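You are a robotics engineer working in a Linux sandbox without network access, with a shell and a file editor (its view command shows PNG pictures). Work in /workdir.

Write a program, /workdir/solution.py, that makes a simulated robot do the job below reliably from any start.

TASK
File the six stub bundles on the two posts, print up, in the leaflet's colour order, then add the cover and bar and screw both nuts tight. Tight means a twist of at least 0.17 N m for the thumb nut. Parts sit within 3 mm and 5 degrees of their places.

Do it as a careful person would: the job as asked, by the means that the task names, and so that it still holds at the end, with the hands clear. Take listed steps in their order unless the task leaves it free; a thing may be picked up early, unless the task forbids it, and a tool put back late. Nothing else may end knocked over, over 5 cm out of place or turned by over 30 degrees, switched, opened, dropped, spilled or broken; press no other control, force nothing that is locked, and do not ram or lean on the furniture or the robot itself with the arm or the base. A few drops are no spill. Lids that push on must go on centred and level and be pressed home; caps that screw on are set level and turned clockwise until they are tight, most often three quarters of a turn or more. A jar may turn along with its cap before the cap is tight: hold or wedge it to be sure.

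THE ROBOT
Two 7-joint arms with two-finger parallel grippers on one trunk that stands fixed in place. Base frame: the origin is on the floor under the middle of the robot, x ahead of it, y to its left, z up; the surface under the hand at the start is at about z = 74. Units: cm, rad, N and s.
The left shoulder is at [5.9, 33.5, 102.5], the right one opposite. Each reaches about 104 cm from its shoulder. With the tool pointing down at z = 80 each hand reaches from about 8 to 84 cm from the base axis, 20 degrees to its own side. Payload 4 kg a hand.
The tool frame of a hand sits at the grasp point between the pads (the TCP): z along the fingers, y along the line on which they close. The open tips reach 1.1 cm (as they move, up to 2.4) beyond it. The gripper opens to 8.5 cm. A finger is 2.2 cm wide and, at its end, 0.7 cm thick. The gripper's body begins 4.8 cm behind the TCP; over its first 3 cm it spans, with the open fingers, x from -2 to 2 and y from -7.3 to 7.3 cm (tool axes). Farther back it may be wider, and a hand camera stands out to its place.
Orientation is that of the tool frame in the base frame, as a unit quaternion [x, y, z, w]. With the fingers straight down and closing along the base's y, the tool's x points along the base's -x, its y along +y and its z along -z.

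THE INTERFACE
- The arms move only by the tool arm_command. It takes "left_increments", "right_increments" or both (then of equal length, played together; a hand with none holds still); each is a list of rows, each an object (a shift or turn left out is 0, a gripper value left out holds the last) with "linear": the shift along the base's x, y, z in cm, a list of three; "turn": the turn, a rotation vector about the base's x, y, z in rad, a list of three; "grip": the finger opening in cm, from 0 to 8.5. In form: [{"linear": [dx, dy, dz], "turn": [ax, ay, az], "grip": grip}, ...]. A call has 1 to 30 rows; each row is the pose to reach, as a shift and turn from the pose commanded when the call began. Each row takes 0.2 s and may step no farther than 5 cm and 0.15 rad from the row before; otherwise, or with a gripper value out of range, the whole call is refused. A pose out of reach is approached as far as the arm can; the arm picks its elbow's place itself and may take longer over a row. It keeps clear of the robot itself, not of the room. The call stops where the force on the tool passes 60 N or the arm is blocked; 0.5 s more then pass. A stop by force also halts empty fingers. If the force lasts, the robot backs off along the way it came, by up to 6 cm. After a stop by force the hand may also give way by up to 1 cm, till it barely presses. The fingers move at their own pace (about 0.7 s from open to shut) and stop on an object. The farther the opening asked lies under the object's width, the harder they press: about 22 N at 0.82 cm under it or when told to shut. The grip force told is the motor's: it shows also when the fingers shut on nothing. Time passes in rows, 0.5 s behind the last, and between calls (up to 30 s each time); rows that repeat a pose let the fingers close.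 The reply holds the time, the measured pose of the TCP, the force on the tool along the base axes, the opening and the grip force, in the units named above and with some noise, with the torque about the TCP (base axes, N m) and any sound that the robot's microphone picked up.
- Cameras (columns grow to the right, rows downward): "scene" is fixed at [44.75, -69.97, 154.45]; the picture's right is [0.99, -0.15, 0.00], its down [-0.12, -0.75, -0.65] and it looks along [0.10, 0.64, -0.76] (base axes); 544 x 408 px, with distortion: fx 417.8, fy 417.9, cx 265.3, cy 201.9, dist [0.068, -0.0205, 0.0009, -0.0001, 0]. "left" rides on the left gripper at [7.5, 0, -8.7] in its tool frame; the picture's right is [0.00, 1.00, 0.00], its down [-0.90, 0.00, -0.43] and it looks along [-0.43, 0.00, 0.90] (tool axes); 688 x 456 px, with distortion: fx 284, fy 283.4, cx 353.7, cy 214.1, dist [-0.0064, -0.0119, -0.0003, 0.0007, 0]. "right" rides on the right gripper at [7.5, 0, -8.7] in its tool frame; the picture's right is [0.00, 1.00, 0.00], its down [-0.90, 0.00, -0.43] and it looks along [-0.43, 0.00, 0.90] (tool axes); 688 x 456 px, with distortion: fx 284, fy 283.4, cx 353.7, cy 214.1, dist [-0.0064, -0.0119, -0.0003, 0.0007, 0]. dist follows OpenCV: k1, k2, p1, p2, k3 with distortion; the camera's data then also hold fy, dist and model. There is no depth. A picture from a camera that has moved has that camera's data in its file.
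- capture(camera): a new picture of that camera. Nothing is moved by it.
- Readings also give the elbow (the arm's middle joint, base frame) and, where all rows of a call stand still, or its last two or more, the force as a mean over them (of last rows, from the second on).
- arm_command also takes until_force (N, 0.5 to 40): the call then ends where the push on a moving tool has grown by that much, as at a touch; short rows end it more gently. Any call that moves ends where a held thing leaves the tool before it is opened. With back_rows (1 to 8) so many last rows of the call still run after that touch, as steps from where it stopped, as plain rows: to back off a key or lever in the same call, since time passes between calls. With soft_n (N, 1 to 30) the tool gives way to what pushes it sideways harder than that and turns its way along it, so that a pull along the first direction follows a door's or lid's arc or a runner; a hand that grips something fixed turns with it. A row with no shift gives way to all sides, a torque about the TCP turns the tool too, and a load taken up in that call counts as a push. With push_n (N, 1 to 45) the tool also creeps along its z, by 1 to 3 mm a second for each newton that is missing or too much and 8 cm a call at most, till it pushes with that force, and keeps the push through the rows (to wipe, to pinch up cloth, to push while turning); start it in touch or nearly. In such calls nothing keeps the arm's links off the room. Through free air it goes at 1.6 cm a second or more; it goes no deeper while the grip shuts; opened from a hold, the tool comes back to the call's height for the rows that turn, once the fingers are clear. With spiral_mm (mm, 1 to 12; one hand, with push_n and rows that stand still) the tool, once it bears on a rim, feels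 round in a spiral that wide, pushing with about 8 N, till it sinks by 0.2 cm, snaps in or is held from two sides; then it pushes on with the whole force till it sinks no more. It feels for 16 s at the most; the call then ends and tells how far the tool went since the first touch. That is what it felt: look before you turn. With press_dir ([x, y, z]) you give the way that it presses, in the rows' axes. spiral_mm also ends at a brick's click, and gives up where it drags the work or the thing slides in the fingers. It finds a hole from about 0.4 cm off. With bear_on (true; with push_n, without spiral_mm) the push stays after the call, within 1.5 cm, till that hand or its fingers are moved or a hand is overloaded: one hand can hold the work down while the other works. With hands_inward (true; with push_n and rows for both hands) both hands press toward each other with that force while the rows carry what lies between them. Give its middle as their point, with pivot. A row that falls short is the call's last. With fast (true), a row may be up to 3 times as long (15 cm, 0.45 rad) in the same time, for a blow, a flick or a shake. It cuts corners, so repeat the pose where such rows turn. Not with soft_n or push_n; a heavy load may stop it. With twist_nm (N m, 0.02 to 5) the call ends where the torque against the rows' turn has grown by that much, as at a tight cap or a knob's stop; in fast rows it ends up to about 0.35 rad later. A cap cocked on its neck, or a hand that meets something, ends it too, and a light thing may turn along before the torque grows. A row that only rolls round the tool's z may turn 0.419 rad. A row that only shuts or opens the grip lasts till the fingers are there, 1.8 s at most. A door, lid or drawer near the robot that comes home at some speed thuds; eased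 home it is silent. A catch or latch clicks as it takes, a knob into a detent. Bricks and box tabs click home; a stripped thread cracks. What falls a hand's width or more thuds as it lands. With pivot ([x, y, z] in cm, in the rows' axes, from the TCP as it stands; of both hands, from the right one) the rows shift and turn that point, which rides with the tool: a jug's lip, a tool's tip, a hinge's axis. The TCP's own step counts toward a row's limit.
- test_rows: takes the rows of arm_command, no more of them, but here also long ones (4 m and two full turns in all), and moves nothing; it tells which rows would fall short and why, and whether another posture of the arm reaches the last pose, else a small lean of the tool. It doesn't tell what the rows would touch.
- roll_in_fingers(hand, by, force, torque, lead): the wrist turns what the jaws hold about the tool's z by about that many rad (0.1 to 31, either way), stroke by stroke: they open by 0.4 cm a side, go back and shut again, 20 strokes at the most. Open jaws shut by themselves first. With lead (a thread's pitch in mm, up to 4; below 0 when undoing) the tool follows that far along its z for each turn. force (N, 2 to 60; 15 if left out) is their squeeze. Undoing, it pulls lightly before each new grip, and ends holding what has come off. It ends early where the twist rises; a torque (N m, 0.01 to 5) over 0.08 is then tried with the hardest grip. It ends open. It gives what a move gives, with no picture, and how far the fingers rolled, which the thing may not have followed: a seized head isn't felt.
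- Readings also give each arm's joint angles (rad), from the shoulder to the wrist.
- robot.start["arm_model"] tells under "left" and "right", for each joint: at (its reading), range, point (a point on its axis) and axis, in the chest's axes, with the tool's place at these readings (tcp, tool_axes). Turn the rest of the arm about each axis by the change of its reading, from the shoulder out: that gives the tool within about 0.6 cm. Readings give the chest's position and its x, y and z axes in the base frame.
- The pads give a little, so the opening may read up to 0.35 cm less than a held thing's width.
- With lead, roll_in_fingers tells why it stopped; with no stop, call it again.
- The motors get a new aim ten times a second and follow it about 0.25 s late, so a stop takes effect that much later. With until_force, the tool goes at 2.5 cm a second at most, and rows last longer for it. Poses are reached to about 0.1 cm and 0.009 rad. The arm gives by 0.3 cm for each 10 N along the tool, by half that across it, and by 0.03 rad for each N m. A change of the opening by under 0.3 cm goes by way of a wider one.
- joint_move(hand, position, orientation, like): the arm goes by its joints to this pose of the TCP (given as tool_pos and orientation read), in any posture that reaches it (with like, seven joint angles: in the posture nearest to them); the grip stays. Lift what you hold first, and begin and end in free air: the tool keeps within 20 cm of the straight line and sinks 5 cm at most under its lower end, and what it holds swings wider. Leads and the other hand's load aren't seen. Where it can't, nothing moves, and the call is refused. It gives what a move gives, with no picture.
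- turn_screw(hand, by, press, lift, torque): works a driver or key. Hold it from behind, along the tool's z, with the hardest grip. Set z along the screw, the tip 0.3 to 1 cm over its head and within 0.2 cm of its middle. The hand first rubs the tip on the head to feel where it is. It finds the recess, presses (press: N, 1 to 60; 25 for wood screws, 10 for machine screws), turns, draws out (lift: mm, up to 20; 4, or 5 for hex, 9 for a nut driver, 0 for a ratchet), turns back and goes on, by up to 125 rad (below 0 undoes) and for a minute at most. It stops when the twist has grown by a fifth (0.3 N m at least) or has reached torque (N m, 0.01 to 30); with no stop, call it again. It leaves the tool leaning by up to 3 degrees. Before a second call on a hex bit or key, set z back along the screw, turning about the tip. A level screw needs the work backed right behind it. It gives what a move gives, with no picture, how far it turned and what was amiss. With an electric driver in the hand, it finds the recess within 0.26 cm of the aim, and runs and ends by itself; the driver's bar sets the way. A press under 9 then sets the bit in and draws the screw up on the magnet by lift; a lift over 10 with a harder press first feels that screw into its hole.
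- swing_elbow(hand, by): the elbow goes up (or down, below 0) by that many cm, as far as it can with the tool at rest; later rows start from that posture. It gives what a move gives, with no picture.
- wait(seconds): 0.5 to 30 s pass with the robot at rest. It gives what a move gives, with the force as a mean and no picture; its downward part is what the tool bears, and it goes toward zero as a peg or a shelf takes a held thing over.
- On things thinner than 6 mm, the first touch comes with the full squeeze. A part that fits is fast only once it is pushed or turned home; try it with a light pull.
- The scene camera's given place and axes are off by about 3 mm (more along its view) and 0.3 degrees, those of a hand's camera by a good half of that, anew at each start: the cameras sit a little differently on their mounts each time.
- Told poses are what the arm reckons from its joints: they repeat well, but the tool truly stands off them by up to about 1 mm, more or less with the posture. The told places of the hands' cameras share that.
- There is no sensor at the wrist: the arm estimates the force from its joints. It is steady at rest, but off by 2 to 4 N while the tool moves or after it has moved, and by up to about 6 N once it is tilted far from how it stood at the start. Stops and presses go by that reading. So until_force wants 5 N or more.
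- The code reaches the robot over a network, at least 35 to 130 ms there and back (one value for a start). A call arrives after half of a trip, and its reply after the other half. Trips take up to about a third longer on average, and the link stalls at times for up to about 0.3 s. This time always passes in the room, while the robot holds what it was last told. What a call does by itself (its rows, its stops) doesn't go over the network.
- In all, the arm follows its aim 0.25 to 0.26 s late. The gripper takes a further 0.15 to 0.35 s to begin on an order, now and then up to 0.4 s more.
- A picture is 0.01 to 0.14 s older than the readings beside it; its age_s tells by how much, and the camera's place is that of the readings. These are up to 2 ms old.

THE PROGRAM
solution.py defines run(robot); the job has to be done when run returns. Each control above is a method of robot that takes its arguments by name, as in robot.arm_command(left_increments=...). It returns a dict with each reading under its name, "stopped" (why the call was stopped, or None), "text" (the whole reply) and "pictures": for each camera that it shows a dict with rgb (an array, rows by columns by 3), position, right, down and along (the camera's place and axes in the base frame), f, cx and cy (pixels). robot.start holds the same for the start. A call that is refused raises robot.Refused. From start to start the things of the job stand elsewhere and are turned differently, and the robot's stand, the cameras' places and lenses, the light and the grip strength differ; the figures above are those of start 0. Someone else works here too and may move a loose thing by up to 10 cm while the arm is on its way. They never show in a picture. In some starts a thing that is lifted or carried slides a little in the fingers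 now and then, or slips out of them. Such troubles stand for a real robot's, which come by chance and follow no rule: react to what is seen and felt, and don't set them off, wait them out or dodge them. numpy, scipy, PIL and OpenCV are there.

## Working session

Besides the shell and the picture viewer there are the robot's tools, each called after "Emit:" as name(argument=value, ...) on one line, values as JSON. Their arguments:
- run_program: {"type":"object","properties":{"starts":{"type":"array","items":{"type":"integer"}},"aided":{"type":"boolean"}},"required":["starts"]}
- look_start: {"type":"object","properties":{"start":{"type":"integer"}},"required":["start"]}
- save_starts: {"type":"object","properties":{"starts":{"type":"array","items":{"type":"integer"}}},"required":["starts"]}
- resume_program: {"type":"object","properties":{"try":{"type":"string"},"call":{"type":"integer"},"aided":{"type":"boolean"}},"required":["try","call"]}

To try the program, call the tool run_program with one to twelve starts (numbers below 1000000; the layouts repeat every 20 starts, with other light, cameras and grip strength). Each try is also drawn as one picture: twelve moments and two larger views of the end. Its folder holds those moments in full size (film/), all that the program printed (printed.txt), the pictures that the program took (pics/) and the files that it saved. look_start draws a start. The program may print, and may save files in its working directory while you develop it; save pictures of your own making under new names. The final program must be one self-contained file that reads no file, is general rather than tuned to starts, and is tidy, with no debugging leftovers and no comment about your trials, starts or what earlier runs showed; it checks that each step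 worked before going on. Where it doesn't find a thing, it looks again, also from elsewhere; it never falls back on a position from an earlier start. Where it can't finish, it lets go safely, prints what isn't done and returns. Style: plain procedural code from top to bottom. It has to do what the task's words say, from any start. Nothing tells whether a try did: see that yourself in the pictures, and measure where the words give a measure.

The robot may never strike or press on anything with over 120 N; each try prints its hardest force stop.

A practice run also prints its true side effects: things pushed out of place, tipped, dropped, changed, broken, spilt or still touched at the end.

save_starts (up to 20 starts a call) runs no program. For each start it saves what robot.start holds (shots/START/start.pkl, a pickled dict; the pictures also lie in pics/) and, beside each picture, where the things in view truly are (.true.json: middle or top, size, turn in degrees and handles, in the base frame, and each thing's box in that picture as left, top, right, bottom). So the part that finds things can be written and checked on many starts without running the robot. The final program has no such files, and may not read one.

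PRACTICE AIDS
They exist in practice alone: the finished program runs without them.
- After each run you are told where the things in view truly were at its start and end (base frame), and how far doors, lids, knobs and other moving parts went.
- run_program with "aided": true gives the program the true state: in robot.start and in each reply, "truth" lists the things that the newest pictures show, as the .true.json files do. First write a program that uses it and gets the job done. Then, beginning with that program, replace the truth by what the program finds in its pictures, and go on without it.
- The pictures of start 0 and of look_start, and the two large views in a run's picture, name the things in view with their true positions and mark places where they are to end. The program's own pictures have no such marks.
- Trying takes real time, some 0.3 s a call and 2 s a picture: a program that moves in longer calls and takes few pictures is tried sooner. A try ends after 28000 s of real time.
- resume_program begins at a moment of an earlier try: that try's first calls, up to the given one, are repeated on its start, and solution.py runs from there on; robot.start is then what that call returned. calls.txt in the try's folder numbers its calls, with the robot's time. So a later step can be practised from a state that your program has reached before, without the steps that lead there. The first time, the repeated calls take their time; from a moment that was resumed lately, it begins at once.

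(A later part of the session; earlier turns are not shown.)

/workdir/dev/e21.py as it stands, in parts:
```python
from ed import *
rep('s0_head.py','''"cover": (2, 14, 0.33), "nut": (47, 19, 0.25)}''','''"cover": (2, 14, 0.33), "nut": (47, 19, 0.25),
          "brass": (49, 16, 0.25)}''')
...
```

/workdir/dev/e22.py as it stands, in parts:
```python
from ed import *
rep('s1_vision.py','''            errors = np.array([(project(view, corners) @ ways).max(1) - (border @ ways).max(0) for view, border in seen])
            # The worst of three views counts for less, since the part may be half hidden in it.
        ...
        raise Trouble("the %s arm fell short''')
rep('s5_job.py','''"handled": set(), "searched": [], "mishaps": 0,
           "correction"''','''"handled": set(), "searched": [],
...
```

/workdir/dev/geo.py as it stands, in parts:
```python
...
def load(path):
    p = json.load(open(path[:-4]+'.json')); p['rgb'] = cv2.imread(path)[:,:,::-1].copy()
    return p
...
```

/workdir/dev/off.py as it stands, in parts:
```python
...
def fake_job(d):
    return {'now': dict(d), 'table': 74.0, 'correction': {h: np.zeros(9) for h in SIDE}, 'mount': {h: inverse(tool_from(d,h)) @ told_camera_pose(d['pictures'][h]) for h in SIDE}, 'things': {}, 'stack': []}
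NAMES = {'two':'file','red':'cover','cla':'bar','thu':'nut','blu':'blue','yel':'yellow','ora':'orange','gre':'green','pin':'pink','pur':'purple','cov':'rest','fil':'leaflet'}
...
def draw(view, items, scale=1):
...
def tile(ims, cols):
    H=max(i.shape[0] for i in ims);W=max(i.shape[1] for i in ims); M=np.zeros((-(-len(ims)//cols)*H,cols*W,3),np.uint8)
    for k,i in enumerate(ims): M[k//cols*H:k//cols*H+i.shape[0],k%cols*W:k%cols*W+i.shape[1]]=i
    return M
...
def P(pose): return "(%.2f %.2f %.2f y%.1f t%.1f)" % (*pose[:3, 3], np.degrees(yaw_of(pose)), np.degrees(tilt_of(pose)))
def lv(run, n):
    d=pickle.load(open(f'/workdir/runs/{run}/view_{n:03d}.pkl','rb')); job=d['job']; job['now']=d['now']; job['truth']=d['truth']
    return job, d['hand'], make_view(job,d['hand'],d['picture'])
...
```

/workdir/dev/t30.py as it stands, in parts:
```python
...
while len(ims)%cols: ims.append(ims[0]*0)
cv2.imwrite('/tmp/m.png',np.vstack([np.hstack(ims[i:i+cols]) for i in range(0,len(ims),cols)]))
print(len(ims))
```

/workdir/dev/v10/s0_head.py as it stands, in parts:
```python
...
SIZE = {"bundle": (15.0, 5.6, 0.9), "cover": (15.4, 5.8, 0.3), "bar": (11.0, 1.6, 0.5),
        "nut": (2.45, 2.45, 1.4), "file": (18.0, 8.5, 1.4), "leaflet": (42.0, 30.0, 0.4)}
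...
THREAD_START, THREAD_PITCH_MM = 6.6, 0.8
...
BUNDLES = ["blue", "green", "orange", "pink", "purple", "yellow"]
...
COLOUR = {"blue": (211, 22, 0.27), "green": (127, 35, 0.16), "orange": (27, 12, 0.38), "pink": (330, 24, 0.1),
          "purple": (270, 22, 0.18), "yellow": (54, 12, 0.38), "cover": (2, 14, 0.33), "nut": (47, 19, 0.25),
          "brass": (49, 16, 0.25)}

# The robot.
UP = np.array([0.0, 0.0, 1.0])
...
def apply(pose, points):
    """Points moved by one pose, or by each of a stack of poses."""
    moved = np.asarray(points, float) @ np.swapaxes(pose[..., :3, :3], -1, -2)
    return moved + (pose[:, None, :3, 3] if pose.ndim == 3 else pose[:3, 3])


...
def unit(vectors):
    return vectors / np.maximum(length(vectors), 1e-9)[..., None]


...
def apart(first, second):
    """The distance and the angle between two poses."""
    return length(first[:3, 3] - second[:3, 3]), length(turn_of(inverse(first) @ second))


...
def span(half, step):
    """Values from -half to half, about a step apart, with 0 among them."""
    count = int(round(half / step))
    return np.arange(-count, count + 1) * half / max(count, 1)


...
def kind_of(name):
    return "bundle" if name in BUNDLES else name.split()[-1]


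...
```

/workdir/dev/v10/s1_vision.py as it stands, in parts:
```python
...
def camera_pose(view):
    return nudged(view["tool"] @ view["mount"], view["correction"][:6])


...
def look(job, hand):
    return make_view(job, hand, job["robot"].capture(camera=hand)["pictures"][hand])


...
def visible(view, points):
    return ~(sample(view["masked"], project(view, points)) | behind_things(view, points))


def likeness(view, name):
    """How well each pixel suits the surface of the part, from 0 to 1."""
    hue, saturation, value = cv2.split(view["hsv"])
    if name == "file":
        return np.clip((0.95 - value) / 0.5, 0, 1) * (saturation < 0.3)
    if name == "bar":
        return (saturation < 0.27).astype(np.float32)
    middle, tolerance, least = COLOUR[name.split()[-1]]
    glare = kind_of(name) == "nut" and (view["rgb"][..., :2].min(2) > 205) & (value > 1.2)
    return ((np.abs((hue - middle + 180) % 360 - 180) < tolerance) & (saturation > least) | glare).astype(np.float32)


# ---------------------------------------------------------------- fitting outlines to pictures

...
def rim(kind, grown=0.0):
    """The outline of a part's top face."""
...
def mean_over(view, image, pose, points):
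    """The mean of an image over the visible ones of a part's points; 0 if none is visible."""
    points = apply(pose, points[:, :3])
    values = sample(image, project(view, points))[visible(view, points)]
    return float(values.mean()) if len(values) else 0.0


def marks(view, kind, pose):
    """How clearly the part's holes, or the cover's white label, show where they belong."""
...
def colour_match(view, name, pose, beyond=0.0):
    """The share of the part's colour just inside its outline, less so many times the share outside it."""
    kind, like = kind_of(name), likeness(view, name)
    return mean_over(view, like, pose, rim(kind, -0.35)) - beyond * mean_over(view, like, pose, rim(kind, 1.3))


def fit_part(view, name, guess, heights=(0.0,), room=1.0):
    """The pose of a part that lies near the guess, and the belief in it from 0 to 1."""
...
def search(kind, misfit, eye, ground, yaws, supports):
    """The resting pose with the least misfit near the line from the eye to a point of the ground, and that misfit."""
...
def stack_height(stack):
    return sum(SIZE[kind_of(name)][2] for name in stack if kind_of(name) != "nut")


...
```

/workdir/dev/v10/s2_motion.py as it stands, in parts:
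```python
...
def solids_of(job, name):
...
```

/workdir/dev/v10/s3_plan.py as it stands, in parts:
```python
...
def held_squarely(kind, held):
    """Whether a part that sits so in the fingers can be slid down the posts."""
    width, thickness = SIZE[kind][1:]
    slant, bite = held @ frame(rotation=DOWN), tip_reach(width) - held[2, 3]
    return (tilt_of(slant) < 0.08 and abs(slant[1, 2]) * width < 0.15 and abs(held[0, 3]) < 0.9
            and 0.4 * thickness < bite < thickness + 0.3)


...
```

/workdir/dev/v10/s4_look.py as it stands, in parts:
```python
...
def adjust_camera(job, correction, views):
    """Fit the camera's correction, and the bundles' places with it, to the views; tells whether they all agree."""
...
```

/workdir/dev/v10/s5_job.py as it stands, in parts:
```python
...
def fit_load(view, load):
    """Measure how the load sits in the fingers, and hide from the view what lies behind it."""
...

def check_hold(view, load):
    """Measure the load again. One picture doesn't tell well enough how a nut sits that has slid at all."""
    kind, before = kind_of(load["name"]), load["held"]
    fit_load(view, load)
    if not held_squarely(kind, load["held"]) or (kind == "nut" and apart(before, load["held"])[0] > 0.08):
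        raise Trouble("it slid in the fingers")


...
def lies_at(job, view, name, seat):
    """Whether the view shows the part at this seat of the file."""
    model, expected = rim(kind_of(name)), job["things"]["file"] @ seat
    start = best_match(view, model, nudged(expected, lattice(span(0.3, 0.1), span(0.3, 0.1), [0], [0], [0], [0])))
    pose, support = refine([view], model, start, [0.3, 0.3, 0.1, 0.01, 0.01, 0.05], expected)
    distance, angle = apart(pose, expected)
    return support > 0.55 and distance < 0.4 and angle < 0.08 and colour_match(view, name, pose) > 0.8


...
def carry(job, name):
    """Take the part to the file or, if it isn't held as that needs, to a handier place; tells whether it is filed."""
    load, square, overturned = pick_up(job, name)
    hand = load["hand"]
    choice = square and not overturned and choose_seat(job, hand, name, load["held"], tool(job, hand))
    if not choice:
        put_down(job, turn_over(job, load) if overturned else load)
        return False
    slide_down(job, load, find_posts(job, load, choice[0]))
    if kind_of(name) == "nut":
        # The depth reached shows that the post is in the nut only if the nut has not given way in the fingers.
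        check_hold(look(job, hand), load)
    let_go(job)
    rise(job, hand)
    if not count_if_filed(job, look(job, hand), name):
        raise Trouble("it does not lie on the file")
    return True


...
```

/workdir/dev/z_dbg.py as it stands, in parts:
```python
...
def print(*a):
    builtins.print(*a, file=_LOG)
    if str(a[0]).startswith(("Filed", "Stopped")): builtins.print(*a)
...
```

```bash
cd /workdir/dev; nproc; python - <<'EOF'
def rep(p,old,new):
    s=open(p).read(); assert s.count(old)==1,(p,old); open(p,'w').write(s.replace(old,new))
rep('s5_job.py','''def check_hold(view, load):
    """Measure the load again. One picture doesn't tell well enough how a nut sits that has slid at all."""
    kind, before = kind_of(load["name"]), load["held"]
    fit_load(view, load)
    if not held_squarely(kind, load["held"]) or (kind == "nut" and apart(before, load["held"])[0] > 0.08):
''','''def check_hold(view, load, leeway):
    """Measure the load again. A nut may have slid only by the leeway, as one picture doesn't tell which way it went."""
    kind, before = kind_of(load["name"]), load["held"]
    fit_load(view, load)
    if not held_squarely(kind, load["held"]) or (kind == "nut" and apart(before, load["held"])[0] > leeway):
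''')
rep('s5_job.py','''    check_hold(view, load)
    return sight_file''','''    check_hold(view, load, 0.08 + 0.02 * job["mishaps"])
    return sight_file''')
rep('s5_job.py','''        # The depth reached shows that the post is in the nut only if the nut has not given way in the fingers.
        check_hold(look(job, hand), load)
''','''        # The post may draw the nut a little aside; one that it has not entered is pushed far up between the fingers.
        check_hold(look(job, hand), load, 0.42 + 0.02 * job["mishaps"])
''')
rep('s5_job.py','''    return support > 0.55 and distance < 0.4 and angle < 0.08 and colour_match(view, name, pose) > 0.8
''','''    coloured = np.maximum(likeness(view, name), view["rgb"].max(2) > OVEREXPOSED)
    share = mean_over(view, coloured, pose, rim(kind_of(name), -0.35))
    return support > 0.55 and distance < 0.4 and angle < 0.08 and share > 0.8
''')
rep('s0_head.py','''          "brass": (49, 16, 0.25)}
''','''          "brass": (49, 16, 0.25)}
OVEREXPOSED = 250
''')
rep('s1_vision.py','''    middle, tolerance, least = COLOUR[name.split()[-1]]
''','''    middle, tolerance, least = COLOUR[name.split()[-1]]
    if name == "pink":
        # Where its red is overexposed, pink looks bluer than it is.
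        bleached = 30 * (view["rgb"][..., 0] > OVEREXPOSED)
        middle, tolerance = middle - bleached, tolerance + bleached
''')
EOF
python t31.py | grep support; python build.py final; python lint.py | grep -v "unused local"; python build.py skip
```

```text
2
141 support 0.89 colour 0.00  hue [ 86.03 125.36 127.51 130.92] sat [0.05 0.27 0.3  0.34] rgb [[ 69.  70.  61.]
216 support 0.96 colour 1.00  hue [283.99 301.73 309.12 331.81] sat [0.12 0.13 0.15 0.26] rgb [[251. 179. 200.]
218 support 1.00 colour 1.00  hue [256.53 263.4  288.28 328.85] sat [0.11 0.12 0.13 0.24] rgb [[254. 186. 208.]
288 support 0.97 colour 1.00  hue [301.52 315.27 320.12 332.4 ] sat [0.12 0.16 0.18 0.26] rgb [[240. 170. 191.]
1871 lines
unused globals {'run'}
long lines []
2019 lines
```

Emit:
run_program(starts=[232,233], aided=true)

```text
start 232: the program ran to its end; ended at 521 s after 330 calls; force stops 0; side effects: none; picture: runs/033_start232/film.png
truly, at the start (base frame, cm): two-post bill file middle [65.6, -6.5, 78.4], turned -7.0 degrees; blue stub bundle middle [67.6, -20.8, 74.4], turned -146.0 degrees; yellow stub bundle middle [54.8, 17.0, 74.4], turned 109.0 degrees; orange stub bundle middle [57.1, -41.1, 74.4], turned 101.0 degrees; green stub bundle middle [79.6, 27.7, 74.4], turned -159.0 degrees; pink stub bundle middle [40.0, 33.0, 74.4], turned 124.0 degrees; purple stub bundle middle [42.8, -17.9, 74.4], turned 27.0 degrees; red file cover middle [71.7, 12.0, 75.3], turned -90.0 degrees; clamp bar middle [78.8, 12.0, 75.4], turned -90.0 degrees; thumb nut middle [69.4, -53.5, 74.7], turned -148.0 degrees; thumb nut middle [67.5, -33.5, 74.7], turned 130.0 degrees
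truly, at the end (base frame, cm): two-post bill file middle [65.5, -6.5, 78.4], turned -7.0 degrees; blue stub bundle middle [65.6, -6.4, 75.8], turned -7.0 degrees; yellow stub bundle middle [65.6, -6.5, 76.7], turned -7.0 degrees; orange stub bundle middle [65.6, -6.4, 77.6], turned -7.0 degrees; green stub bundle middle [65.6, -6.5, 78.5], turned -7.0 degrees; pink stub bundle middle [65.6, -6.6, 79.4], turned -7.0 degrees; purple stub bundle middle [65.6, -6.5, 80.3], turned -7.0 degrees; red file cover middle [65.6, -6.6, 80.9], turned -7.0 degrees; clamp bar middle [65.7, -4.9, 81.3], turned -7.0 degrees; thumb nut middle [62.3, -4.4, 82.7], turned -90.0 degrees; thumb nut middle [69.2, -5.3, 82.7], turned 135.0 degrees
Stopped: a nut did not come tight. Not on the file: nothing. Nuts not tight: 2.

start 233: the program ran to its end; ended at 445 s after 269 calls; force stops 0; side effects: none; picture: runs/033_start233/film.png
truly, at the start (base frame, cm): two-post bill file middle [63.9, 3.2, 78.4], turned -118.0 degrees; blue stub bundle middle [50.3, -29.5, 74.4], turned -42.0 degrees; yellow stub bundle middle [64.0, 24.9, 74.4], turned -95.0 degrees; orange stub bundle middle [70.8, -24.1, 74.4], turned -90.0 degrees; green stub bundle middle [58.2, 37.2, 74.4], turned -180.0 degrees; pink stub bundle middle [45.4, 20.5, 74.4], turned -87.0 degrees; purple stub bundle middle [47.4, -3.0, 74.4], turned 89.0 degrees; red file cover middle [73.2, 26.4, 75.3], turned -83.0 degrees; clamp bar middle [80.3, 27.3, 75.4], turned -83.0 degrees; thumb nut middle [57.7, -18.2, 74.7], turned -88.0 degrees; thumb nut middle [62.2, -29.0, 74.7], turned -163.0 degrees; cover rest middle [76.0, 26.8, 74.6], turned -83.0 degrees
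truly, at the end (base frame, cm): two-post bill file middle [63.9, 3.2, 78.4], turned -118.0 degrees; blue stub bundle middle [64.0, 3.2, 75.8], turned -118.0 degrees; yellow stub bundle middle [63.9, 3.2, 76.7], turned -118.0 degrees; orange stub bundle middle [64.0, 3.2, 77.6], turned -118.0 degrees; green stub bundle middle [63.9, 3.1, 78.5], turned -118.0 degrees; pink stub bundle middle [64.0, 3.2, 79.4], turned -118.0 degrees; purple stub bundle middle [64.0, 3.1, 80.3], turned -118.0 degrees; red file cover middle [63.9, 3.1, 80.9], turned -118.0 degrees; clamp bar middle [65.3, 2.4, 81.3], turned -118.0 degrees; thumb nut middle [67.0, 5.5, 82.7], turned 38.0 degrees; thumb nut middle [63.7, -0.6, 82.7], turned -124.0 degrees
Stopped: a nut did not come tight. Not on the file: nothing. Nuts not tight: 2.
```

```bash
cd /workdir/runs; grep -n "table\|calibration" 033_start232/log.txt | cut -c1-200; sed -n '/add_part first nut/,$p' 033_start232/log.txt | cut -c1-175; sed -n '/add_part bar/,/add_part first/p' 033_start233/log.txt | grep -v "^    \." | cut -c1-175;  grep -n "sighting bar\|sighting cover\|leaflet" 033_start233/log.txt | grep -v " \. "
```

```text
22:    . 17 feel_table>travel l [53.98, 35.94, 77.89] w4.03 g0 F[-1.1, -1.1, 1.4] Tz-0.04 q7=2.38 34.4s  
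23:    . 18 feel_table>feel_down l [54.02, 35.95, 76.21] w4.03 g0 F[-0.1, -1.7, 1.5] Tz-0.01 q7=2.37 37.2s stopped in row 11 (left hand): touch; the commanded pose now lies on the row's line, as far a
24:[18 37s] felt 74.00 feel_table
25:    . 19 feel_table>rise l [54.0, 36.0, 86.6] w4.03 g0 F[0.2, -2.5, 0.0] Tz0.04 q7=2.41 38.8s  
26:[19 39s] table 73.996785866453
74:[79 131s] calibration left [ 0.11 -0.02  0.13 -0.15  0.13 -0.06 -0.23 -1.77 -0.43]
81:[90 147s] calibration right [ 0.06  0.   -0.31  0.06 -0.05  0.22 -0.09 -1.6  -0.14]
[274 448s] =========== add_part first nut
[274 448s] grasp first nut right [ 67.61 -33.54  76.49] lean [ 0. -0.  0.] yaw 180 0.2s
    . 275 park>travel l [38.08, 48.91, 102.44] w2.92 g0 F[-1.6, -3.3, -0.5] Tz0.05 q7=-0.09 453.2s  
    . 276 approach>travel r [67.63, -33.46, 82.44] w6.01 g0 F[-0.8, -0.2, 0.3] Tz0.05 q7=0.21 456.0s  
[277 456s] fit_part first nut (67.55 -33.58 75.40 y-0.0 t0.0) b1.00 moved 0.08 TRUE thumb  [67.5, -33.5] top75.4 y130.0 t0
[277 456s] grasp first nut right [ 67.55 -33.58  76.49] lean [ 0. -0.  0.] yaw 180 0.1s
    . 278 pick_up>travel r [67.51, -33.61, 78.9] w3.80 g0 F[-1.0, 0.2, -0.9] Tz0.07 q7=0.22 457.8s  
    . 279 carry>pick_up r [67.59, -33.54, 76.4] w3.80 g0 F[0.1, 0.4, 0.2] Tz0.09 q7=0.22 460.9s stopped in row 12 (right hand): touch; the commanded pose now lies on the row's
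    . 280 carry>pick_up r [67.51, -33.6, 76.6] w3.80 g0 F[0.5, 0.4, 0.5] Tz0.10 q7=0.21 461.7s  
    . 281 close_on>set_grip r [67.51, -33.61, 76.59] w2.48 g43 F[0.1, 0.2, 0.6] Tz0.06 q7=0.21 463.4s  
[282 463s] fit_load first nut held [ 0.14 -0.05  1.04] [  0.12   0.01 179.69] (67.65 -33.56 75.55 y-0.0 t0.1) TRUE thumb  [67.5, -33.5] top75.4 y130.0 t0
    . 283 carry>pick_up r [67.45, -33.64, 80.12] w2.48 g43 F[-0.1, 0.8, -0.9] Tz-0.01 q7=0.20 464.8s  
    . 284 look_beside_load>travel r [59.72, -13.21, 86.82] w2.48 g43 F[0.3, 1.0, -0.3] Tz0.09 q7=0.19 466.8s  
[285 467s] fit_load first nut held [ 0.14 -0.04  1.04] [  0.21   0.01 179.69] (59.83 -13.12 85.78 y22.6 t0.2) TRUE thumb  [59.7, -13.1] top85.6 y153.0 t0
[285 467s] fit_file (65.59 -6.50 75.33 y-7.5 t0.0) b0.71 moved 0.09 TRUE two-po [65.6, -6.5] top82.8 y-7.0 t0
    . 286 carry>find_posts r [69.18, -5.49, 86.75] w2.48 g43 F[-0.2, -0.1, -1.5] Tz0.03 q7=0.05 468.4s  
    . 287 find_posts>centre_on r [69.14, -5.39, 85.56] w2.48 g44 F[-0.8, 0.9, 0.0] Tz0.12 q7=0.06 469.3s  
    . 288 find_posts>centre_on r [69.18, -5.49, 85.56] w2.48 g43 F[-0.6, 0.2, 0.6] Tz0.12 q7=0.06 470.5s  
    . 289 carry>find_posts r [69.27, -5.43, 84.64] w2.48 g43 F[2.7, 0.9, 1.5] Tz0.10 q7=0.06 472.7s  
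    . 290 carry>slide_down r [69.26, -5.44, 84.64] w2.48 g44 F[3.1, 1.2, 7.5] Tz0.08 q7=0.07 473.7s  
    . 291 carry>slide_down r [69.24, -5.43, 84.62] w2.48 g43 F[2.2, -0.1, 12.5] Tz0.02 q7=0.06 474.7s  
    . 292 carry>slide_down r [69.25, -5.43, 84.62] w2.48 g43 F[3.7, 0.9, 9.1] Tz0.09 q7=0.06 475.4s  
    . 293 carry>slide_down r [69.25, -5.43, 84.62] w2.48 g43 F[0.3, 0.0, 16.8] Tz0.07 q7=0.06 476.4s  
    . 294 carry>slide_down r [69.26, -5.43, 84.62] w2.48 g43 F[4.2, 1.3, 13.6] Tz0.12 q7=0.06 477.2s  
    . 295 carry>slide_down r [69.26, -5.45, 84.56] w2.48 g43 F[0.0, -0.4, 21.2] Tz0.16 q7=0.06 478.2s  
    . 296 carry>slide_down r [69.26, -5.45, 84.55] w2.48 g43 F[5.3, -0.5, 17.0] Tz0.15 q7=0.06 479.0s  
    . 297 carry>slide_down r [69.13, -5.5, 84.09] w2.29 g44 F[2.7, -0.8, 19.2] Tz0.09 q7=0.06 480.7s  
[298 481s] fit_load first nut held [-0.15 -0.06  1.03] [ -0.04   0.03 179.69] (68.97 -5.50 83.06 y22.6 t0.3) TRUE thumb  [69.3, -5.4] top83.4 y135.0 t0
    . 299 let_go>set_grip r [69.13, -5.51, 84.08] w3.76 g0 F[0.8, 1.1, 0.7] Tz0.12 q7=0.06 482.4s  
    . 300 carry>rise r [68.61, -5.57, 84.93] w3.76 g0 F[0.1, 1.2, -1.2] Tz-0.03 q7=0.06 483.4s  
[301 483s] lies_at first nut False TRUE clamp  [65.7, -4.9] top81.6 y-7.0 t0
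[301 483s] lies_at first nut True TRUE thumb  [69.3, -5.4] top83.4 y135.0 t0
[301 483s] =========== add_part second nut
[301 483s] grasp second nut right [ 69.44 -53.75  76.49] lean [ 0. -0.  0.] yaw 151 0.0s
    . 302 approach>travel r [69.43, -53.73, 82.59] w5.96 g0 F[1.1, 0.5, -0.4] Tz0.09 q7=-0.04 487.5s  
[303 488s] fit_part second nut (69.42 -53.61 75.49 y0.5 t0.0) b1.00 moved 0.17 TRUE thumb  [69.4, -53.5] top75.4 y-148.0 t0
[303 488s] grasp second nut right [ 69.42 -53.61  76.49] lean [ 0. -0.  0.] yaw 151 0.1s
    . 304 pick_up>travel r [69.47, -53.53, 78.94] w3.76 g0 F[-1.1, 0.4, -0.6] Tz0.06 q7=-0.03 489.4s  
    . 305 carry>pick_up r [69.43, -53.58, 76.4] w3.76 g0 F[-0.7, 0.6, 0.6] Tz0.19 q7=-0.02 492.5s stopped in row 12 (right hand): touch; the commanded pose now lies on the row
    . 306 carry>pick_up r [69.45, -53.58, 76.62] w3.76 g0 F[0.0, 0.1, -0.1] Tz0.02 q7=-0.03 493.3s  
    . 307 close_on>set_grip r [69.35, -53.63, 76.62] w2.31 g43 F[-0.5, 0.8, 0.1] Tz0.08 q7=-0.02 495.3s  
[308 495s] fit_load second nut held [ 0.09 -0.04  1.06] [ -0.16  -0.16 149.94] (69.45 -53.64 75.56 y0.5 t0.0) TRUE thumb  [69.4, -53.6] top75.4 y-141.0 t0
    . 309 carry>pick_up r [69.26, -53.64, 80.11] w2.31 g43 F[0.3, 0.5, 0.1] Tz0.05 q7=-0.03 496.7s  
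    . 310 look_beside_load>travel r [59.73, -13.25, 86.82] w2.31 g43 F[-0.2, -0.4, -0.1] Tz0.07 q7=0.15 499.6s  
[311 500s] fit_load second nut held [ 0.1  -0.04  1.07] [ -0.06  -0.14 149.94] (59.81 -13.17 85.75 y52.8 t0.2) TRUE thumb  [59.7, -13.2] top85.6 y-89.0 t0
[311 500s] fit_file (65.54 -6.51 75.36 y-7.4 t0.0) b0.85 moved 0.06 TRUE two-po [65.6, -6.5] top82.8 y-7.0 t0
    . 312 carry>find_posts r [62.23, -4.54, 86.79] w2.31 g43 F[-0.5, 0.1, -0.6] Tz0.07 q7=0.02 501.1s  
    . 313 find_posts>centre_on r [62.17, -4.6, 85.57] w2.31 g43 F[0.0, 0.2, 0.1] Tz0.18 q7=0.02 502.1s  
    . 314 find_posts>centre_on r [62.18, -4.59, 85.56] w2.31 g43 F[-0.3, 0.3, 0.3] Tz0.17 q7=0.02 503.1s  
    . 315 find_posts>centre_on r [62.28, -4.55, 85.53] w2.31 g43 F[-0.1, 0.6, -0.3] Tz0.18 q7=0.01 504.1s  
    . 316 carry>find_posts r [62.32, -4.52, 84.64] w2.31 g42 F[4.4, 1.1, 0.2] Tz0.09 q7=0.01 506.0s  
    . 317 carry>slide_down r [62.32, -4.52, 84.64] w2.31 g43 F[2.5, 0.1, 6.9] Tz0.07 q7=0.02 507.0s  
    . 318 carry>slide_down r [62.32, -4.52, 84.64] w2.31 g42 F[2.3, 0.1, 12.1] Tz0.07 q7=0.02 508.0s  
    . 319 carry>slide_down r [62.32, -4.51, 84.64] w2.31 g42 F[5.1, 2.4, 8.2] Tz0.09 q7=0.01 508.8s  
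    . 320 carry>slide_down r [62.32, -4.51, 84.64] w2.31 g43 F[1.6, 0.6, 16.9] Tz0.08 q7=0.01 509.8s  
    . 321 carry>slide_down r [62.32, -4.52, 84.63] w2.31 g43 F[3.4, 0.7, 13.4] Tz0.08 q7=0.02 510.6s  
    . 322 carry>slide_down r [62.32, -4.52, 84.63] w2.31 g43 F[2.3, 0.1, 20.3] Tz0.05 q7=0.02 511.6s  
    . 323 carry>slide_down r [62.32, -4.51, 84.62] w2.31 g43 F[6.1, 0.4, 16.8] Tz0.08 q7=0.01 512.4s  
    . 324 carry>slide_down r [62.27, -4.52, 84.39] w2.29 g43 F[5.5, -0.6, 21.2] Tz0.07 q7=0.01 513.4s  
[325 513s] fit_load second nut held [-0.05 -0.04  1.06] [ -0.23  -0.2  149.94] (62.22 -4.50 83.33 y52.4 t0.3) TRUE thumb  [62.3, -4.4] top83.4 y-90.0 t0
    . 326 let_go>set_grip r [62.27, -4.53, 84.38] w3.80 g0 F[0.5, 1.3, -0.3] Tz0.04 q7=0.01 515.6s  
    . 327 carry>rise r [61.58, -4.49, 84.91] w3.80 g0 F[-1.0, 0.3, 0.2] Tz0.18 q7=0.01 516.6s  
[328 517s] lies_at second nut True TRUE thumb  [62.3, -4.4] top83.4 y-90.0 t0
Stopped: a nut did not come tight. Not on the file: nothing. Nuts not tight: 2.
    . 329 recover>rise r [61.54, -4.51, 86.71] w3.80 g0 F[-0.6, 0.7, -1.0] Tz0.01 q7=0.00 517.8s  
    . 330 park>travel r [38.02, -49.06, 102.48] w3.80 g0 F[0.0, -0.6, -0.4] Tz0.03 q7=0.11 521.1s  
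[330 521s] END
[191 345s] =========== add_part bar
[191 345s] grasp bar left [80.01 27.21 77.66] lean [ 0.45 -3.41  0.  ] yaw 98 0.0s
[193 348s] fit_part bar (80.29 27.24 75.92 y96.8 t0.0) b0.84 moved 0.20 TRUE clamp  [80.3, 27.3] top75.7 y-83.0 t0
[193 348s] grasp bar left [80.1  27.22 77.63] lean [ 0.61 -5.12  0.  ] yaw 97 0.1s
[202 362s] grasp bar left [63.99 23.97 76.49] lean [ 0. -0.  0.] yaw 90 0.0s
[204 363s] fit_part bar (63.98 24.02 74.54 y90.1 t0.0) b0.85 moved 0.06 TRUE clamp  [64.0, 24.0] top74.5 y-90.0 t0
[204 363s] grasp bar left [63.98 24.02 76.49] lean [ 0. -0.  0.] yaw 90 0.0s
[209 369s] fit_load bar held [-0.11 -0.    1.95] [0.24 0.01 0.32] (63.92 24.05 74.55 y89.4 t0.1) TRUE clamp  [63.9, 24.0] top74.5 y-90.0 t0
[212 372s] fit_load bar held [-0.17 -0.02  1.97] [0.24 0.2  0.1 ] (58.92 10.60 84.92 y61.7 t0.2) TRUE clamp  [58.9, 10.5] top84.9 y-118.0 t0
[212 372s] fit_file (63.98 3.16 75.44 y-117.9 t0.0) b0.71 moved 0.04 TRUE two-po [63.9, 3.2] top82.8 y-118.0 t0
[228 389s] lies_at bar True TRUE clamp  [65.3, 2.4] top81.9 y-118.0 t0
[228 389s] =========== add_part first nut
3:[3 4s] leaflet ('(90.72 -3.30 87.29 y-88.5 t59.9)', ['blue', 'yellow', 'orange', 'green', 'pink', 'purple'])
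20:[18 29s] sighting cover (72.86 26.62 75.34 y-83.1 t0.1) 0.2s
21:[18 29s] sighting bar (79.85 27.39 75.69 y97.6 t0.0) 21.3s
57:[57 118s] sighting cover (73.15 26.30 75.53 y-83.2 t0.1) 0.3s
58:[57 118s] sighting bar (80.14 27.23 75.78 y97.5 t0.0) 25.4s
```

```bash
cd /workdir/runs; sed -n '/^\[212/,/add_part first/p' 033_start233/log.txt | cut -c1-135; cat > ../dev/t32.py <<'EOF'
import glob,re,sys,numpy as np,collections,pickle,os
exec(open('/workdir/dev/off.py').read())
R=collections.defaultdict(list)
for f in sorted(glob.glob('/workdir/runs/0[123]*_start*/log.txt')):
    L=open(f).read().splitlines(); name=None; table=None; held=None; hs=[]; stack=0; tilt=0
    done=[]
    for i,l in enumerate(L):
        m=re.search(r'\] table ([\d.]+)',l)
        if m: table=float(m[1])
        m=re.search(r'add_part (.*)',l)
        if m:
            if name: done.append(name)
            name=m[1]
        m=re.search(r'fit_load .* held \[ *(\S+) +(\S+) +(\S+?) *\] .*?\((\S+) (\S+) (\S+) y\S+ t(\S+)\)',l)
        if m and not hs:
            prev=[k for k in L[:i] if k.startswith('    .')][-1]
            held=float(re.search(r'\[[-\d.]+, [-\d.]+, ([\d.]+)\]',prev)[1])-float(m[6]); tilt=float(m[7])
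        if l.startswith('    .') and 'slide_down' in l and table and held:
            if not hs:
                hs.append(float(re.search(r'\[[-\d.]+, [-\d.]+, ([\d.]+)\]',L[i-1])[1]))
            hs.append(float(re.search(r'\[[-\d.]+, [-\d.]+, ([\d.]+)\]',l)[1]))
        elif hs and not l.startswith('['):
            kind=kind_of(name)
            top=table+1.4+(THREAD_START if kind=='nut' else stack_height(done))+SIZE[kind][2]
            after=[k for k in L[i:i+8] if 'lies_at' in k and 'True' in k]
            tr=re.search(r'top([\d.]+)',after[0]) if after else None
            R[kind].append((f[14:26],np.array(hs)-held-top,float(tr[1])-(top-table+74) if tr else np.nan,l[:40]))
            hs=[]
for kind in R:
    first=np.array([r[1][1] for r in R[kind]]); last=np.array([r[1][-1] for r in R[kind]]); n=np.array([len(r[1])-1 for r in R[kind]]); tr=np.array([r[2] for r in R[kind]])
    q=[0,5,25,50,75,90,95,99,100]
    print(kind,len(n),'first',np.percentile(first,q),'last',np.percentile(last,q),'tries',np.bincount(n),'true',np.nanpercentile(tr,q))
print('poke',np.percentile([r[1][0] for r in R['nut']],q))
for r in R['nut']:
    if r[1][1]>0.13: print('nut',r[0],r[1],'%.1f'%r[2],r[3])
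for r in R['bar'][-22:]: print('bar',r[0],r[1][1:],'%.1f'%r[2],r[3][:25])
EOF
python ../dev/t32.py
```

```text
[212 372s] fit_load bar held [-0.17 -0.02  1.97] [0.24 0.2  0.1 ] (58.92 10.60 84.92 y61.7 t0.2) TRUE clamp  [58.9, 10.5] top84.9 y-118
[212 372s] fit_file (63.98 3.16 75.44 y-117.9 t0.0) b0.71 moved 0.04 TRUE two-po [63.9, 3.2] top82.8 y-118.0 t0
    . 213 carry>find_posts l [65.33, 2.26, 86.82] w1.60 g29 F[-0.9, -1.2, 0.0] Tz0.10 q7=1.69 373.7s  
    . 214 find_posts>centre_on l [65.26, 2.29, 85.62] w1.60 g29 F[-1.5, -0.8, 0.2] Tz-0.15 q7=1.69 374.6s  
    . 215 carry>find_posts l [65.26, 2.3, 84.64] w1.60 g29 F[-2.0, 1.5, -0.1] Tz-0.07 q7=1.70 376.6s  
    . 216 carry>slide_down l [65.26, 2.3, 83.89] w1.60 g29 F[-1.8, 0.4, 1.2] Tz-0.01 q7=1.70 378.3s stopped in row 4 (left hand): touch
    . 217 carry>slide_down l [65.27, 2.29, 83.88] w1.60 g29 F[-5.4, 2.8, 8.3] Tz-0.08 q7=1.70 379.2s  
    . 218 carry>slide_down l [65.27, 2.29, 83.89] w1.60 g29 F[-4.0, 2.8, 5.3] Tz-0.09 q7=1.70 380.0s  
    . 219 carry>slide_down l [65.27, 2.29, 83.88] w1.60 g29 F[-6.6, 4.5, 13.4] Tz-0.05 q7=1.70 380.9s  
    . 220 carry>slide_down l [65.29, 2.28, 83.88] w1.60 g29 F[-7.7, 5.9, 12.4] Tz-0.12 q7=1.70 381.7s  
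    . 221 carry>slide_down l [65.3, 2.27, 83.88] w1.60 g29 F[-10.8, 7.3, 20.1] Tz-0.12 q7=1.70 382.6s  
    . 222 carry>slide_down l [65.3, 2.26, 83.87] w1.60 g29 F[-9.8, 7.0, 17.1] Tz-0.18 q7=1.69 383.4s  
    . 223 carry>slide_down l [65.32, 2.23, 83.89] w1.60 g29 F[-13.4, 7.6, 25.0] Tz-0.08 q7=1.69 384.3s  
    . 224 carry>slide_down l [65.28, 2.24, 83.87] w1.60 g29 F[-12.2, 7.1, 21.8] Tz-0.16 q7=1.69 385.1s  
    . 225 carry>slide_down l [65.29, 2.26, 83.71] w1.60 g30 F[-13.8, 6.7, 28.5] Tz-0.10 q7=1.70 386.0s  
    . 226 let_go>set_grip l [65.26, 2.26, 83.69] w2.92 g0 F[-0.8, -0.8, 0.8] Tz-0.06 q7=1.70 388.0s  
    . 227 carry>rise l [65.45, 2.11, 84.84] w2.92 g0 F[-0.7, -0.9, 0.3] Tz0.01 q7=1.69 389.0s  
[228 389s] lies_at bar True TRUE clamp  [65.3, 2.4] top81.9 y-118.0 t0
[228 389s] =========== add_part first nut
bundle 286 first [-0.11 -0.07 -0.02  0.01  0.06  0.21  2.4   4.25  5.95] last [-0.11 -0.08 -0.02  0.01  0.05  0.08  0.09  0.52  2.34] tries [  0 247  17   0   8   0   6   0   2   0   2   0   4] true [-0. -0. -0. -0. -0.  0.  0.  0.  0.]
cover 46 first [-0.12 -0.07 -0.03 -0.    0.04  0.57  0.61  0.63  0.64] last [-0.6  -0.09 -0.04 -0.01  0.02  0.05  0.07  0.24  0.38] tries [ 0 38  5  0  1  0  0  0  1  0  0  0  1] true [-0. -0. -0. -0. -0. -0. -0. -0. -0.]
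bar 46 first [-0.15 -0.08 -0.06  0.07  0.22  0.27  0.29  0.32  0.32] last [-0.15 -0.11 -0.07 -0.05  0.02  0.08  0.15  0.28  0.32] tries [ 0 25  6  0  4  0  2  0  2  0  4  0  3] true [-0.  -0.  -0.  -0.  -0.  -0.   0.3  0.3  0.3]
nut 84 first [-0.13 -0.07 -0.04  0.    0.03  0.07  0.1   0.18  0.2 ] last [-0.35 -0.08 -0.04  0.    0.02  0.05  0.07  0.09  0.1 ] tries [ 0 80  0  0  2  0  0  0  2] true [0. 0. 0. 0. 0. 0. 0. 0. 0.]
poke [-0.05 -0.04  0.02  0.07  0.12  0.13  0.14  0.18  0.2 ]
nut 014_start165 [0.14 0.14 0.12 0.12 0.09] 0.0     . 604 let_go>set_grip r [74.29, -7.7
nut 033_start232 [ 0.2   0.2   0.18  0.18  0.18  0.18  0.12  0.11 -0.35] 0.0     . 299 let_go>set_grip r [69.13, -5.5
nut 033_start232 [ 0.17  0.17  0.17  0.17  0.17  0.16  0.16  0.15 -0.08] 0.0     . 326 let_go>set_grip r [62.27, -4.5
bar 014_start176 [0.32 0.32 0.49 0.33 0.51 0.31 0.43 0.31 0.31 0.32 0.49 0.32] nan bar: it jammed on the pos
bar 014_start176 [ 0.15  0.15  0.35  0.14  0.14  0.13  0.13  0.12  0.12 -0.03] -0.0     . 554 let_go>set_grip
bar 014_start178 [0.05] -0.0     . 446 let_go>set_grip
bar 020_start218 [0.22 0.02] -0.0     . 230 let_go>set_grip
bar 020_start400 [0.05] -0.0     . 296 let_go>set_grip
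bar 020_start987 [-0.07] -0.0     . 287 let_go>set_grip
bar 025_start231 [ 0.2  -0.07] -0.0     . 310 let_go>set_grip
bar 027_start220 [0.28 0.27 0.28 0.03] 0.3     . 345 let_go>set_grip
bar 027_start221 [ 0.17 -0.03] -0.0     . 300 let_go>set_grip
bar 027_start223 [0.22 0.21 0.39 0.2  0.22 0.21 0.34 0.19 0.19 0.19 0.19 0.17] 0.3     . 256 let_go>set_grip
bar 027_start225 [0.08] -0.0     . 448 let_go>set_grip
bar 027_start228 [-0.07] -0.0     . 297 let_go>set_grip
bar 029_start220 [ 0.28  0.27  0.27 -0.12] -0.0     . 283 let_go>set_grip
bar 029_start221 [0.27 0.25 0.25 0.25 0.25 0.25 0.25 0.07] -0.0     . 265 let_go>set_grip
bar 029_start223 [-0.07] -0.0     . 207 let_go>set_grip
bar 029_start224 [0.27 0.27 0.27 0.26 0.26 0.26 0.26 0.  ] -0.0     . 267 let_go>set_grip
bar 029_start225 [-0.09] -0.0     . 351 let_go>set_grip
bar 029_start226 [0.27 0.27 0.39 0.25 0.25 0.25 0.41 0.27 0.38 0.26 0.34 0.24] 0.3     . 305 let_go>set_grip
bar 029_start228 [-0.15] -0.0     . 240 let_go>set_grip
bar 029_start231 [-0.06] -0.0     . 1337 let_go>set_gri
bar 033_start232 [-0.08] -0.0     . 272 let_go>set_grip
bar 033_start233 [0.24 0.23 0.24 0.23 0.23 0.23 0.22 0.24 0.22 0.06] 0.3     . 226 let_go>set_grip
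```

```bash
cd /workdir/dev; cat > t33.py <<'EOF'
import glob,re,sys,numpy as np,collections,pickle,os
exec(open('/workdir/dev/off.py').read())
R=collections.defaultdict(list)
for f in sorted(glob.glob('/workdir/runs/0[123]*_start*/log.txt')):
    L=open(f).read().splitlines(); name=None; table=None; held=None; hs=[]; higher=None
    done=[]
    for i,l in enumerate(L):
        m=re.search(r'\] table ([\d.]+)',l)
        if m: table=float(m[1])
        m=re.search(r'add_part (.*)',l)
        if m:
            if name: done.append(name)
            name=m[1]
        m=re.search(r'fit_load .* held \[ *(\S+) +(\S+) +(\S+?) *\] .*?\((\S+) (\S+) (\S+) y\S+ t(\S+)\)',l)
        if m and not hs and table:
            prev=[k for k in L[:i] if k.startswith('    .')][-1]
            held=float(re.search(r'\[[-\d.]+, [-\d.]+, ([\d.]+)\]',prev)[1])-float(m[6])
            if 'close_on' in prev: higher=float(m[6])-table-SIZE[kind_of(name)][2]
        if l.startswith('    .') and 'slide_down' in l and table and held:
            hs.append(float(re.search(r'\[[-\d.]+, [-\d.]+, ([\d.]+)\]',l)[1]))
        elif hs and not l.startswith('['):
            kind=kind_of(name)
            top=table+1.4+(THREAD_START if kind=='nut' else stack_height(done))+SIZE[kind][2]
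            R[kind].append((hs[0]-held-top,higher,len(hs),f[14:26]))
            hs=[]
for kind in ('nut','bundle'):
    a=np.array([r[:3] for r in R[kind] if r[0]<0.3 and abs(r[1])<0.5])
    print(kind,len(a),'std',a[:,:2].std(0),'mean',a[:,:2].mean(0),'corr',np.corrcoef(a[:,:2].T)[0,1],'fit',np.polyfit(a[:,1],a[:,0],1),'diff',np.percentile(a[:,0]-a[:,1],[0,1,5,50,95,99,100]))
print([(r[3],round(r[0],2),round(r[1],2),r[2]) for r in R['bundle'] if 0.1<r[0]<0.4])
EOF
python t33.py
```

```text
nut 84 std [0.06 0.05] mean [ 0.   -0.01] corr 0.8894486154312353 fit [1.01 0.01] diff [-0.06 -0.05 -0.04  0.01  0.05  0.06  0.08]
bundle 258 std [0.05 0.04] mean [0.01 0.01] corr 0.8200306026450099 fit [0.97 0.  ] diff [-0.09 -0.06 -0.04 -0.    0.04  0.06  0.23]
[('011_start133', 0.11, 0.12, 6), ('011_start133', 0.13, 0.1, 8), ('011_start133', 0.11, 0.1, 4), ('013_start151', 0.25, 0.02, 8), ('014_start165', 0.18, 0.07, 12), ('014_start176', 0.13, 0.1, 6), ('014_start178', 0.11, 0.06, 4), ('027_start221', 0.11, 0.1, 2), ('027_start221', 0.12, 0.1, 10), ('027_start221', 0.12, 0.1, 2), ('027_start221', 0.11, 0.07, 4)]
```

```bash
cd /workdir/runs; grep -h -B7 -A12 "a finger came down" 033_start232/log.txt | cut -c1-170; for f in 02[0-9]_start*/log.txt; do grep -H -B1 "a finger came down" $f | cut -c1-150; done; grep -c "" 033_start232/log.txt; grep -n "ADJUST FAILED" 0[23]*_start*/log.txt | cut -c1-80
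```

```text
020_start98765/log.txt-    . 146 carry>pick_up r [56.1, 16.12, 76.49] w6.90 g1 F[0.8, -1.9, 2.9] Tz-0.06 q7=-0.86 266.7s stopped in row 9 (right hand)
020_start98765/log.txt:green: a finger came down on something
027_start221/log.txt-    . 93 carry>pick_up r [57.05, 11.93, 76.43] w6.92 g1 F[-1.2, -0.6, -0.5] Tz0.15 q7=0.67 165.4s stopped in row 8 (right hand): 
027_start221/log.txt:yellow: a finger came down on something
029_start226/log.txt-    . 113 carry>pick_up r [61.44, -34.04, 76.54] w6.91 g0 F[1.0, -0.2, 1.1] Tz0.30 q7=0.41 205.8s stopped in row 8 (right hand): 
029_start226/log.txt:blue: a finger came down on something
029_start231/log.txt-    . 1106 carry>pick_up r [58.01, 2.27, 76.52] w6.92 g0 F[-0.6, -3.3, 2.6] Tz-0.02 q7=-0.86 2059.3s stopped in row 9 (right hand
029_start231/log.txt:yellow: a finger came down on something
380
029_start226/log.txt:34:[30 54s] ADJUST FAILED
029_start226/log.txt:55:[55 93s] ADJUST FAILED
033_start232/log.txt:32:[29 51s] ADJUST FAILED
033_start232/log.txt:53:[54 92s] ADJUST FAILED
```

```bash
cd /workdir/dev; sed -n 26,34p ../runs/033_start232/log.txt | cut -c1-150; cat > t34.py <<'EOF'
exec(open('off.py').read())
ims=[]
for run,ns in (('033_start232',(21,23,25,27,29)),('029_start226',(22,24,26,28,30))):
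    vs=[lv(run,n) for n in ns]
    job=vs[-1][0]; hand=vs[-1][1]; views=[v[2] for v in vs]
    for n,view in zip(ns,views):
        view['correction']=job['correction'][hand]
        view['solids']=[s for name in ('leaflet','file') for s in solids_of(job,name)]
        items=[]
        for name in BUNDLES:
            guess=job['things'][name]; model=rim('bundle')
            vis=visible(view, apply(guess, model[:, :3])).mean(); st=unit(camera_pose(view)[:3, 3] - guess[:3, 3])[2]
            if vis>0.3 and st>0.45:
                pose, belief = fit_part(view, name, guess, span(0.7, 0.7), room=1.5)
                print(run,n,name,'vis %.2f steep %.2f belief %.2f colour %.2f marks %.2f'%(vis,st,belief,colour_match(view,name,pose,0.5),marks(view,'bundle',pose)),P(pose))
                items.append((model,pose,name))
        ims.append(cv2.resize(draw(view,items),None,fx=0.46,fy=0.46,interpolation=cv2.INTER_AREA))
    print(adjust_camera(job,job['correction'][hand],views))
cv2.imwrite('/tmp/m.png',tile(ims,5))
EOF
python t34.py
```

```text
[19 39s] table 73.996785866453
    . 20 calibrate>travel l [48.88, 20.53, 86.86] w8.53 g0 F[0.4, -1.9, 0.2] Tz0.10 q7=1.63 40.4s  
    . 22 calibrate>travel l [64.48, 18.28, 95.4] w8.53 g0 F[0.8, -0.3, 0.9] Tz0.00 q7=1.53 42.4s  
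    . 24 calibrate>travel l [58.57, 15.31, 86.92] w8.53 g0 F[-0.8, -1.8, 0.7] Tz0.00 q7=0.14 45.5s  
    . 26 calibrate>travel l [60.81, 8.82, 95.33] w8.53 g0 F[-0.8, -0.9, 0.0] Tz0.17 q7=-1.24 48.7s  
    . 28 calibrate>travel l [47.91, 18.43, 86.93] w8.53 g0 F[0.8, -1.0, -1.3] Tz-0.11 q7=-1.11 50.7s  
[29 51s] ADJUST FAILED
    . 30 survey>travel l [58.54, 15.57, 98.17] w8.53 g0 F[-1.0, -2.2, -0.4] Tz-0.06 q7=1.24 56.7s  
    . 31 survey>travel l [63.99, 14.0, 103.97] w8.53 g0 F[0.4, -1.2, 1.0] Tz-0.03 q7=2.60 59.7s  
033_start232 21 pink vis 0.75 steep 0.73 belief 1.00 colour 1.00 marks 1.00 (40.19 32.76 74.93 y-56.3 t0.0)
033_start232 21 yellow vis 1.00 steep 0.91 belief 1.00 colour 1.00 marks 0.71 (55.01 16.74 74.90 y109.5 t0.1)
033_start232 23 green vis 0.72 steep 0.78 belief 0.93 colour 1.00 marks 0.57 (80.13 27.71 74.39 y-159.6 t0.0)
033_start232 23 pink vis 1.00 steep 0.68 belief 0.98 colour 1.00 marks 0.47 (40.41 32.76 74.97 y123.7 t0.1)
033_start232 23 yellow vis 1.00 steep 0.95 belief 0.96 colour 1.00 marks 0.66 (55.09 16.81 74.87 y109.3 t0.1)
033_start232 25 pink vis 0.72 steep 0.54 belief 0.96 colour 1.00 marks 0.46 (40.32 33.29 74.96 y123.8 t0.0)
033_start232 25 yellow vis 1.00 steep 0.88 belief 1.00 colour 1.00 marks 0.57 (54.99 17.27 74.91 y109.3 t0.0)
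033_start232 27 blue vis 0.50 steep 0.62 belief 0.87 colour 1.00 marks 0.52 (67.27 -20.46 74.83 y33.6 t0.0)
033_start232 27 pink vis 0.59 steep 0.70 belief 0.76 colour 1.00 marks 0.46 (39.31 33.49 74.40 y123.8 t0.1)
033_start232 27 purple vis 0.96 steep 0.59 belief 1.00 colour 1.00 marks 0.29 (42.24 -17.98 74.59 y27.3 t0.2)
033_start232 27 yellow vis 1.00 steep 0.95 belief 0.98 colour 1.00 marks 0.67 (54.57 17.23 74.93 y109.4 t0.1)
033_start232 29 pink vis 0.65 steep 0.85 belief 1.00 colour 1.00 marks 0.55 (39.75 33.22 75.03 y123.7 t0.0)
033_start232 29 yellow vis 0.96 steep 0.91 belief 1.00 colour 1.00 marks 0.78 (54.50 17.21 74.95 y109.3 t0.1)
False
029_start226 22 green vis 1.00 steep 0.61 belief 1.00 colour 1.00 marks 0.61 (61.32 33.52 74.67 y-105.5 t0.1)
029_start226 22 pink vis 0.56 steep 0.55 belief 0.96 colour 1.00 marks 0.52 (38.90 39.88 74.55 y-114.4 t0.1)
029_start226 22 yellow vis 1.00 steep 0.91 belief 1.00 colour 1.00 marks 0.71 (58.08 12.11 74.82 y-79.0 t0.1)
029_start226 24 green vis 0.71 steep 0.72 belief 1.00 colour 1.00 marks 1.00 (61.16 33.62 74.57 y74.4 t0.2)
029_start226 24 pink vis 1.00 steep 0.56 belief 1.00 colour 1.00 marks 0.45 (38.83 39.67 74.65 y-114.5 t0.2)
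029_start226 24 yellow vis 1.00 steep 0.95 belief 0.98 colour 1.00 marks 0.76 (58.05 12.09 74.84 y-78.9 t0.1)
029_start226 26 green vis 0.85 steep 0.62 belief 1.00 colour 1.00 marks 0.64 (61.31 33.51 74.71 y-105.5 t0.1)
029_start226 26 yellow vis 1.00 steep 0.87 belief 1.00 colour 1.00 marks 0.65 (58.17 12.11 74.83 y-79.1 t0.1)
029_start226 28 blue vis 0.59 steep 0.54 belief 1.00 colour 1.00 marks 0.29 (61.72 -32.92 75.51 y21.1 t0.1)
029_start226 28 orange vis 0.78 steep 0.78 belief 1.00 colour 1.00 marks 0.48 (67.35 -13.34 74.85 y-128.1 t0.0)
029_start226 28 purple vis 0.54 steep 0.52 belief 1.00 colour 1.00 marks 0.25 (44.40 -31.88 74.29 y-100.1 t0.0)
029_start226 28 yellow vis 1.00 steep 0.95 belief 1.00 colour 1.00 marks 0.74 (58.21 12.19 74.82 y-79.0 t0.0)
029_start226 30 orange vis 0.43 steep 0.49 belief 0.98 colour 0.98 marks 0.49 (67.77 -14.07 74.39 y-128.0 t0.1)
029_start226 30 yellow vis 0.94 steep 0.91 belief 1.00 colour 1.00 marks 0.71 (58.18 12.23 74.88 y-79.0 t0.0)
False
```

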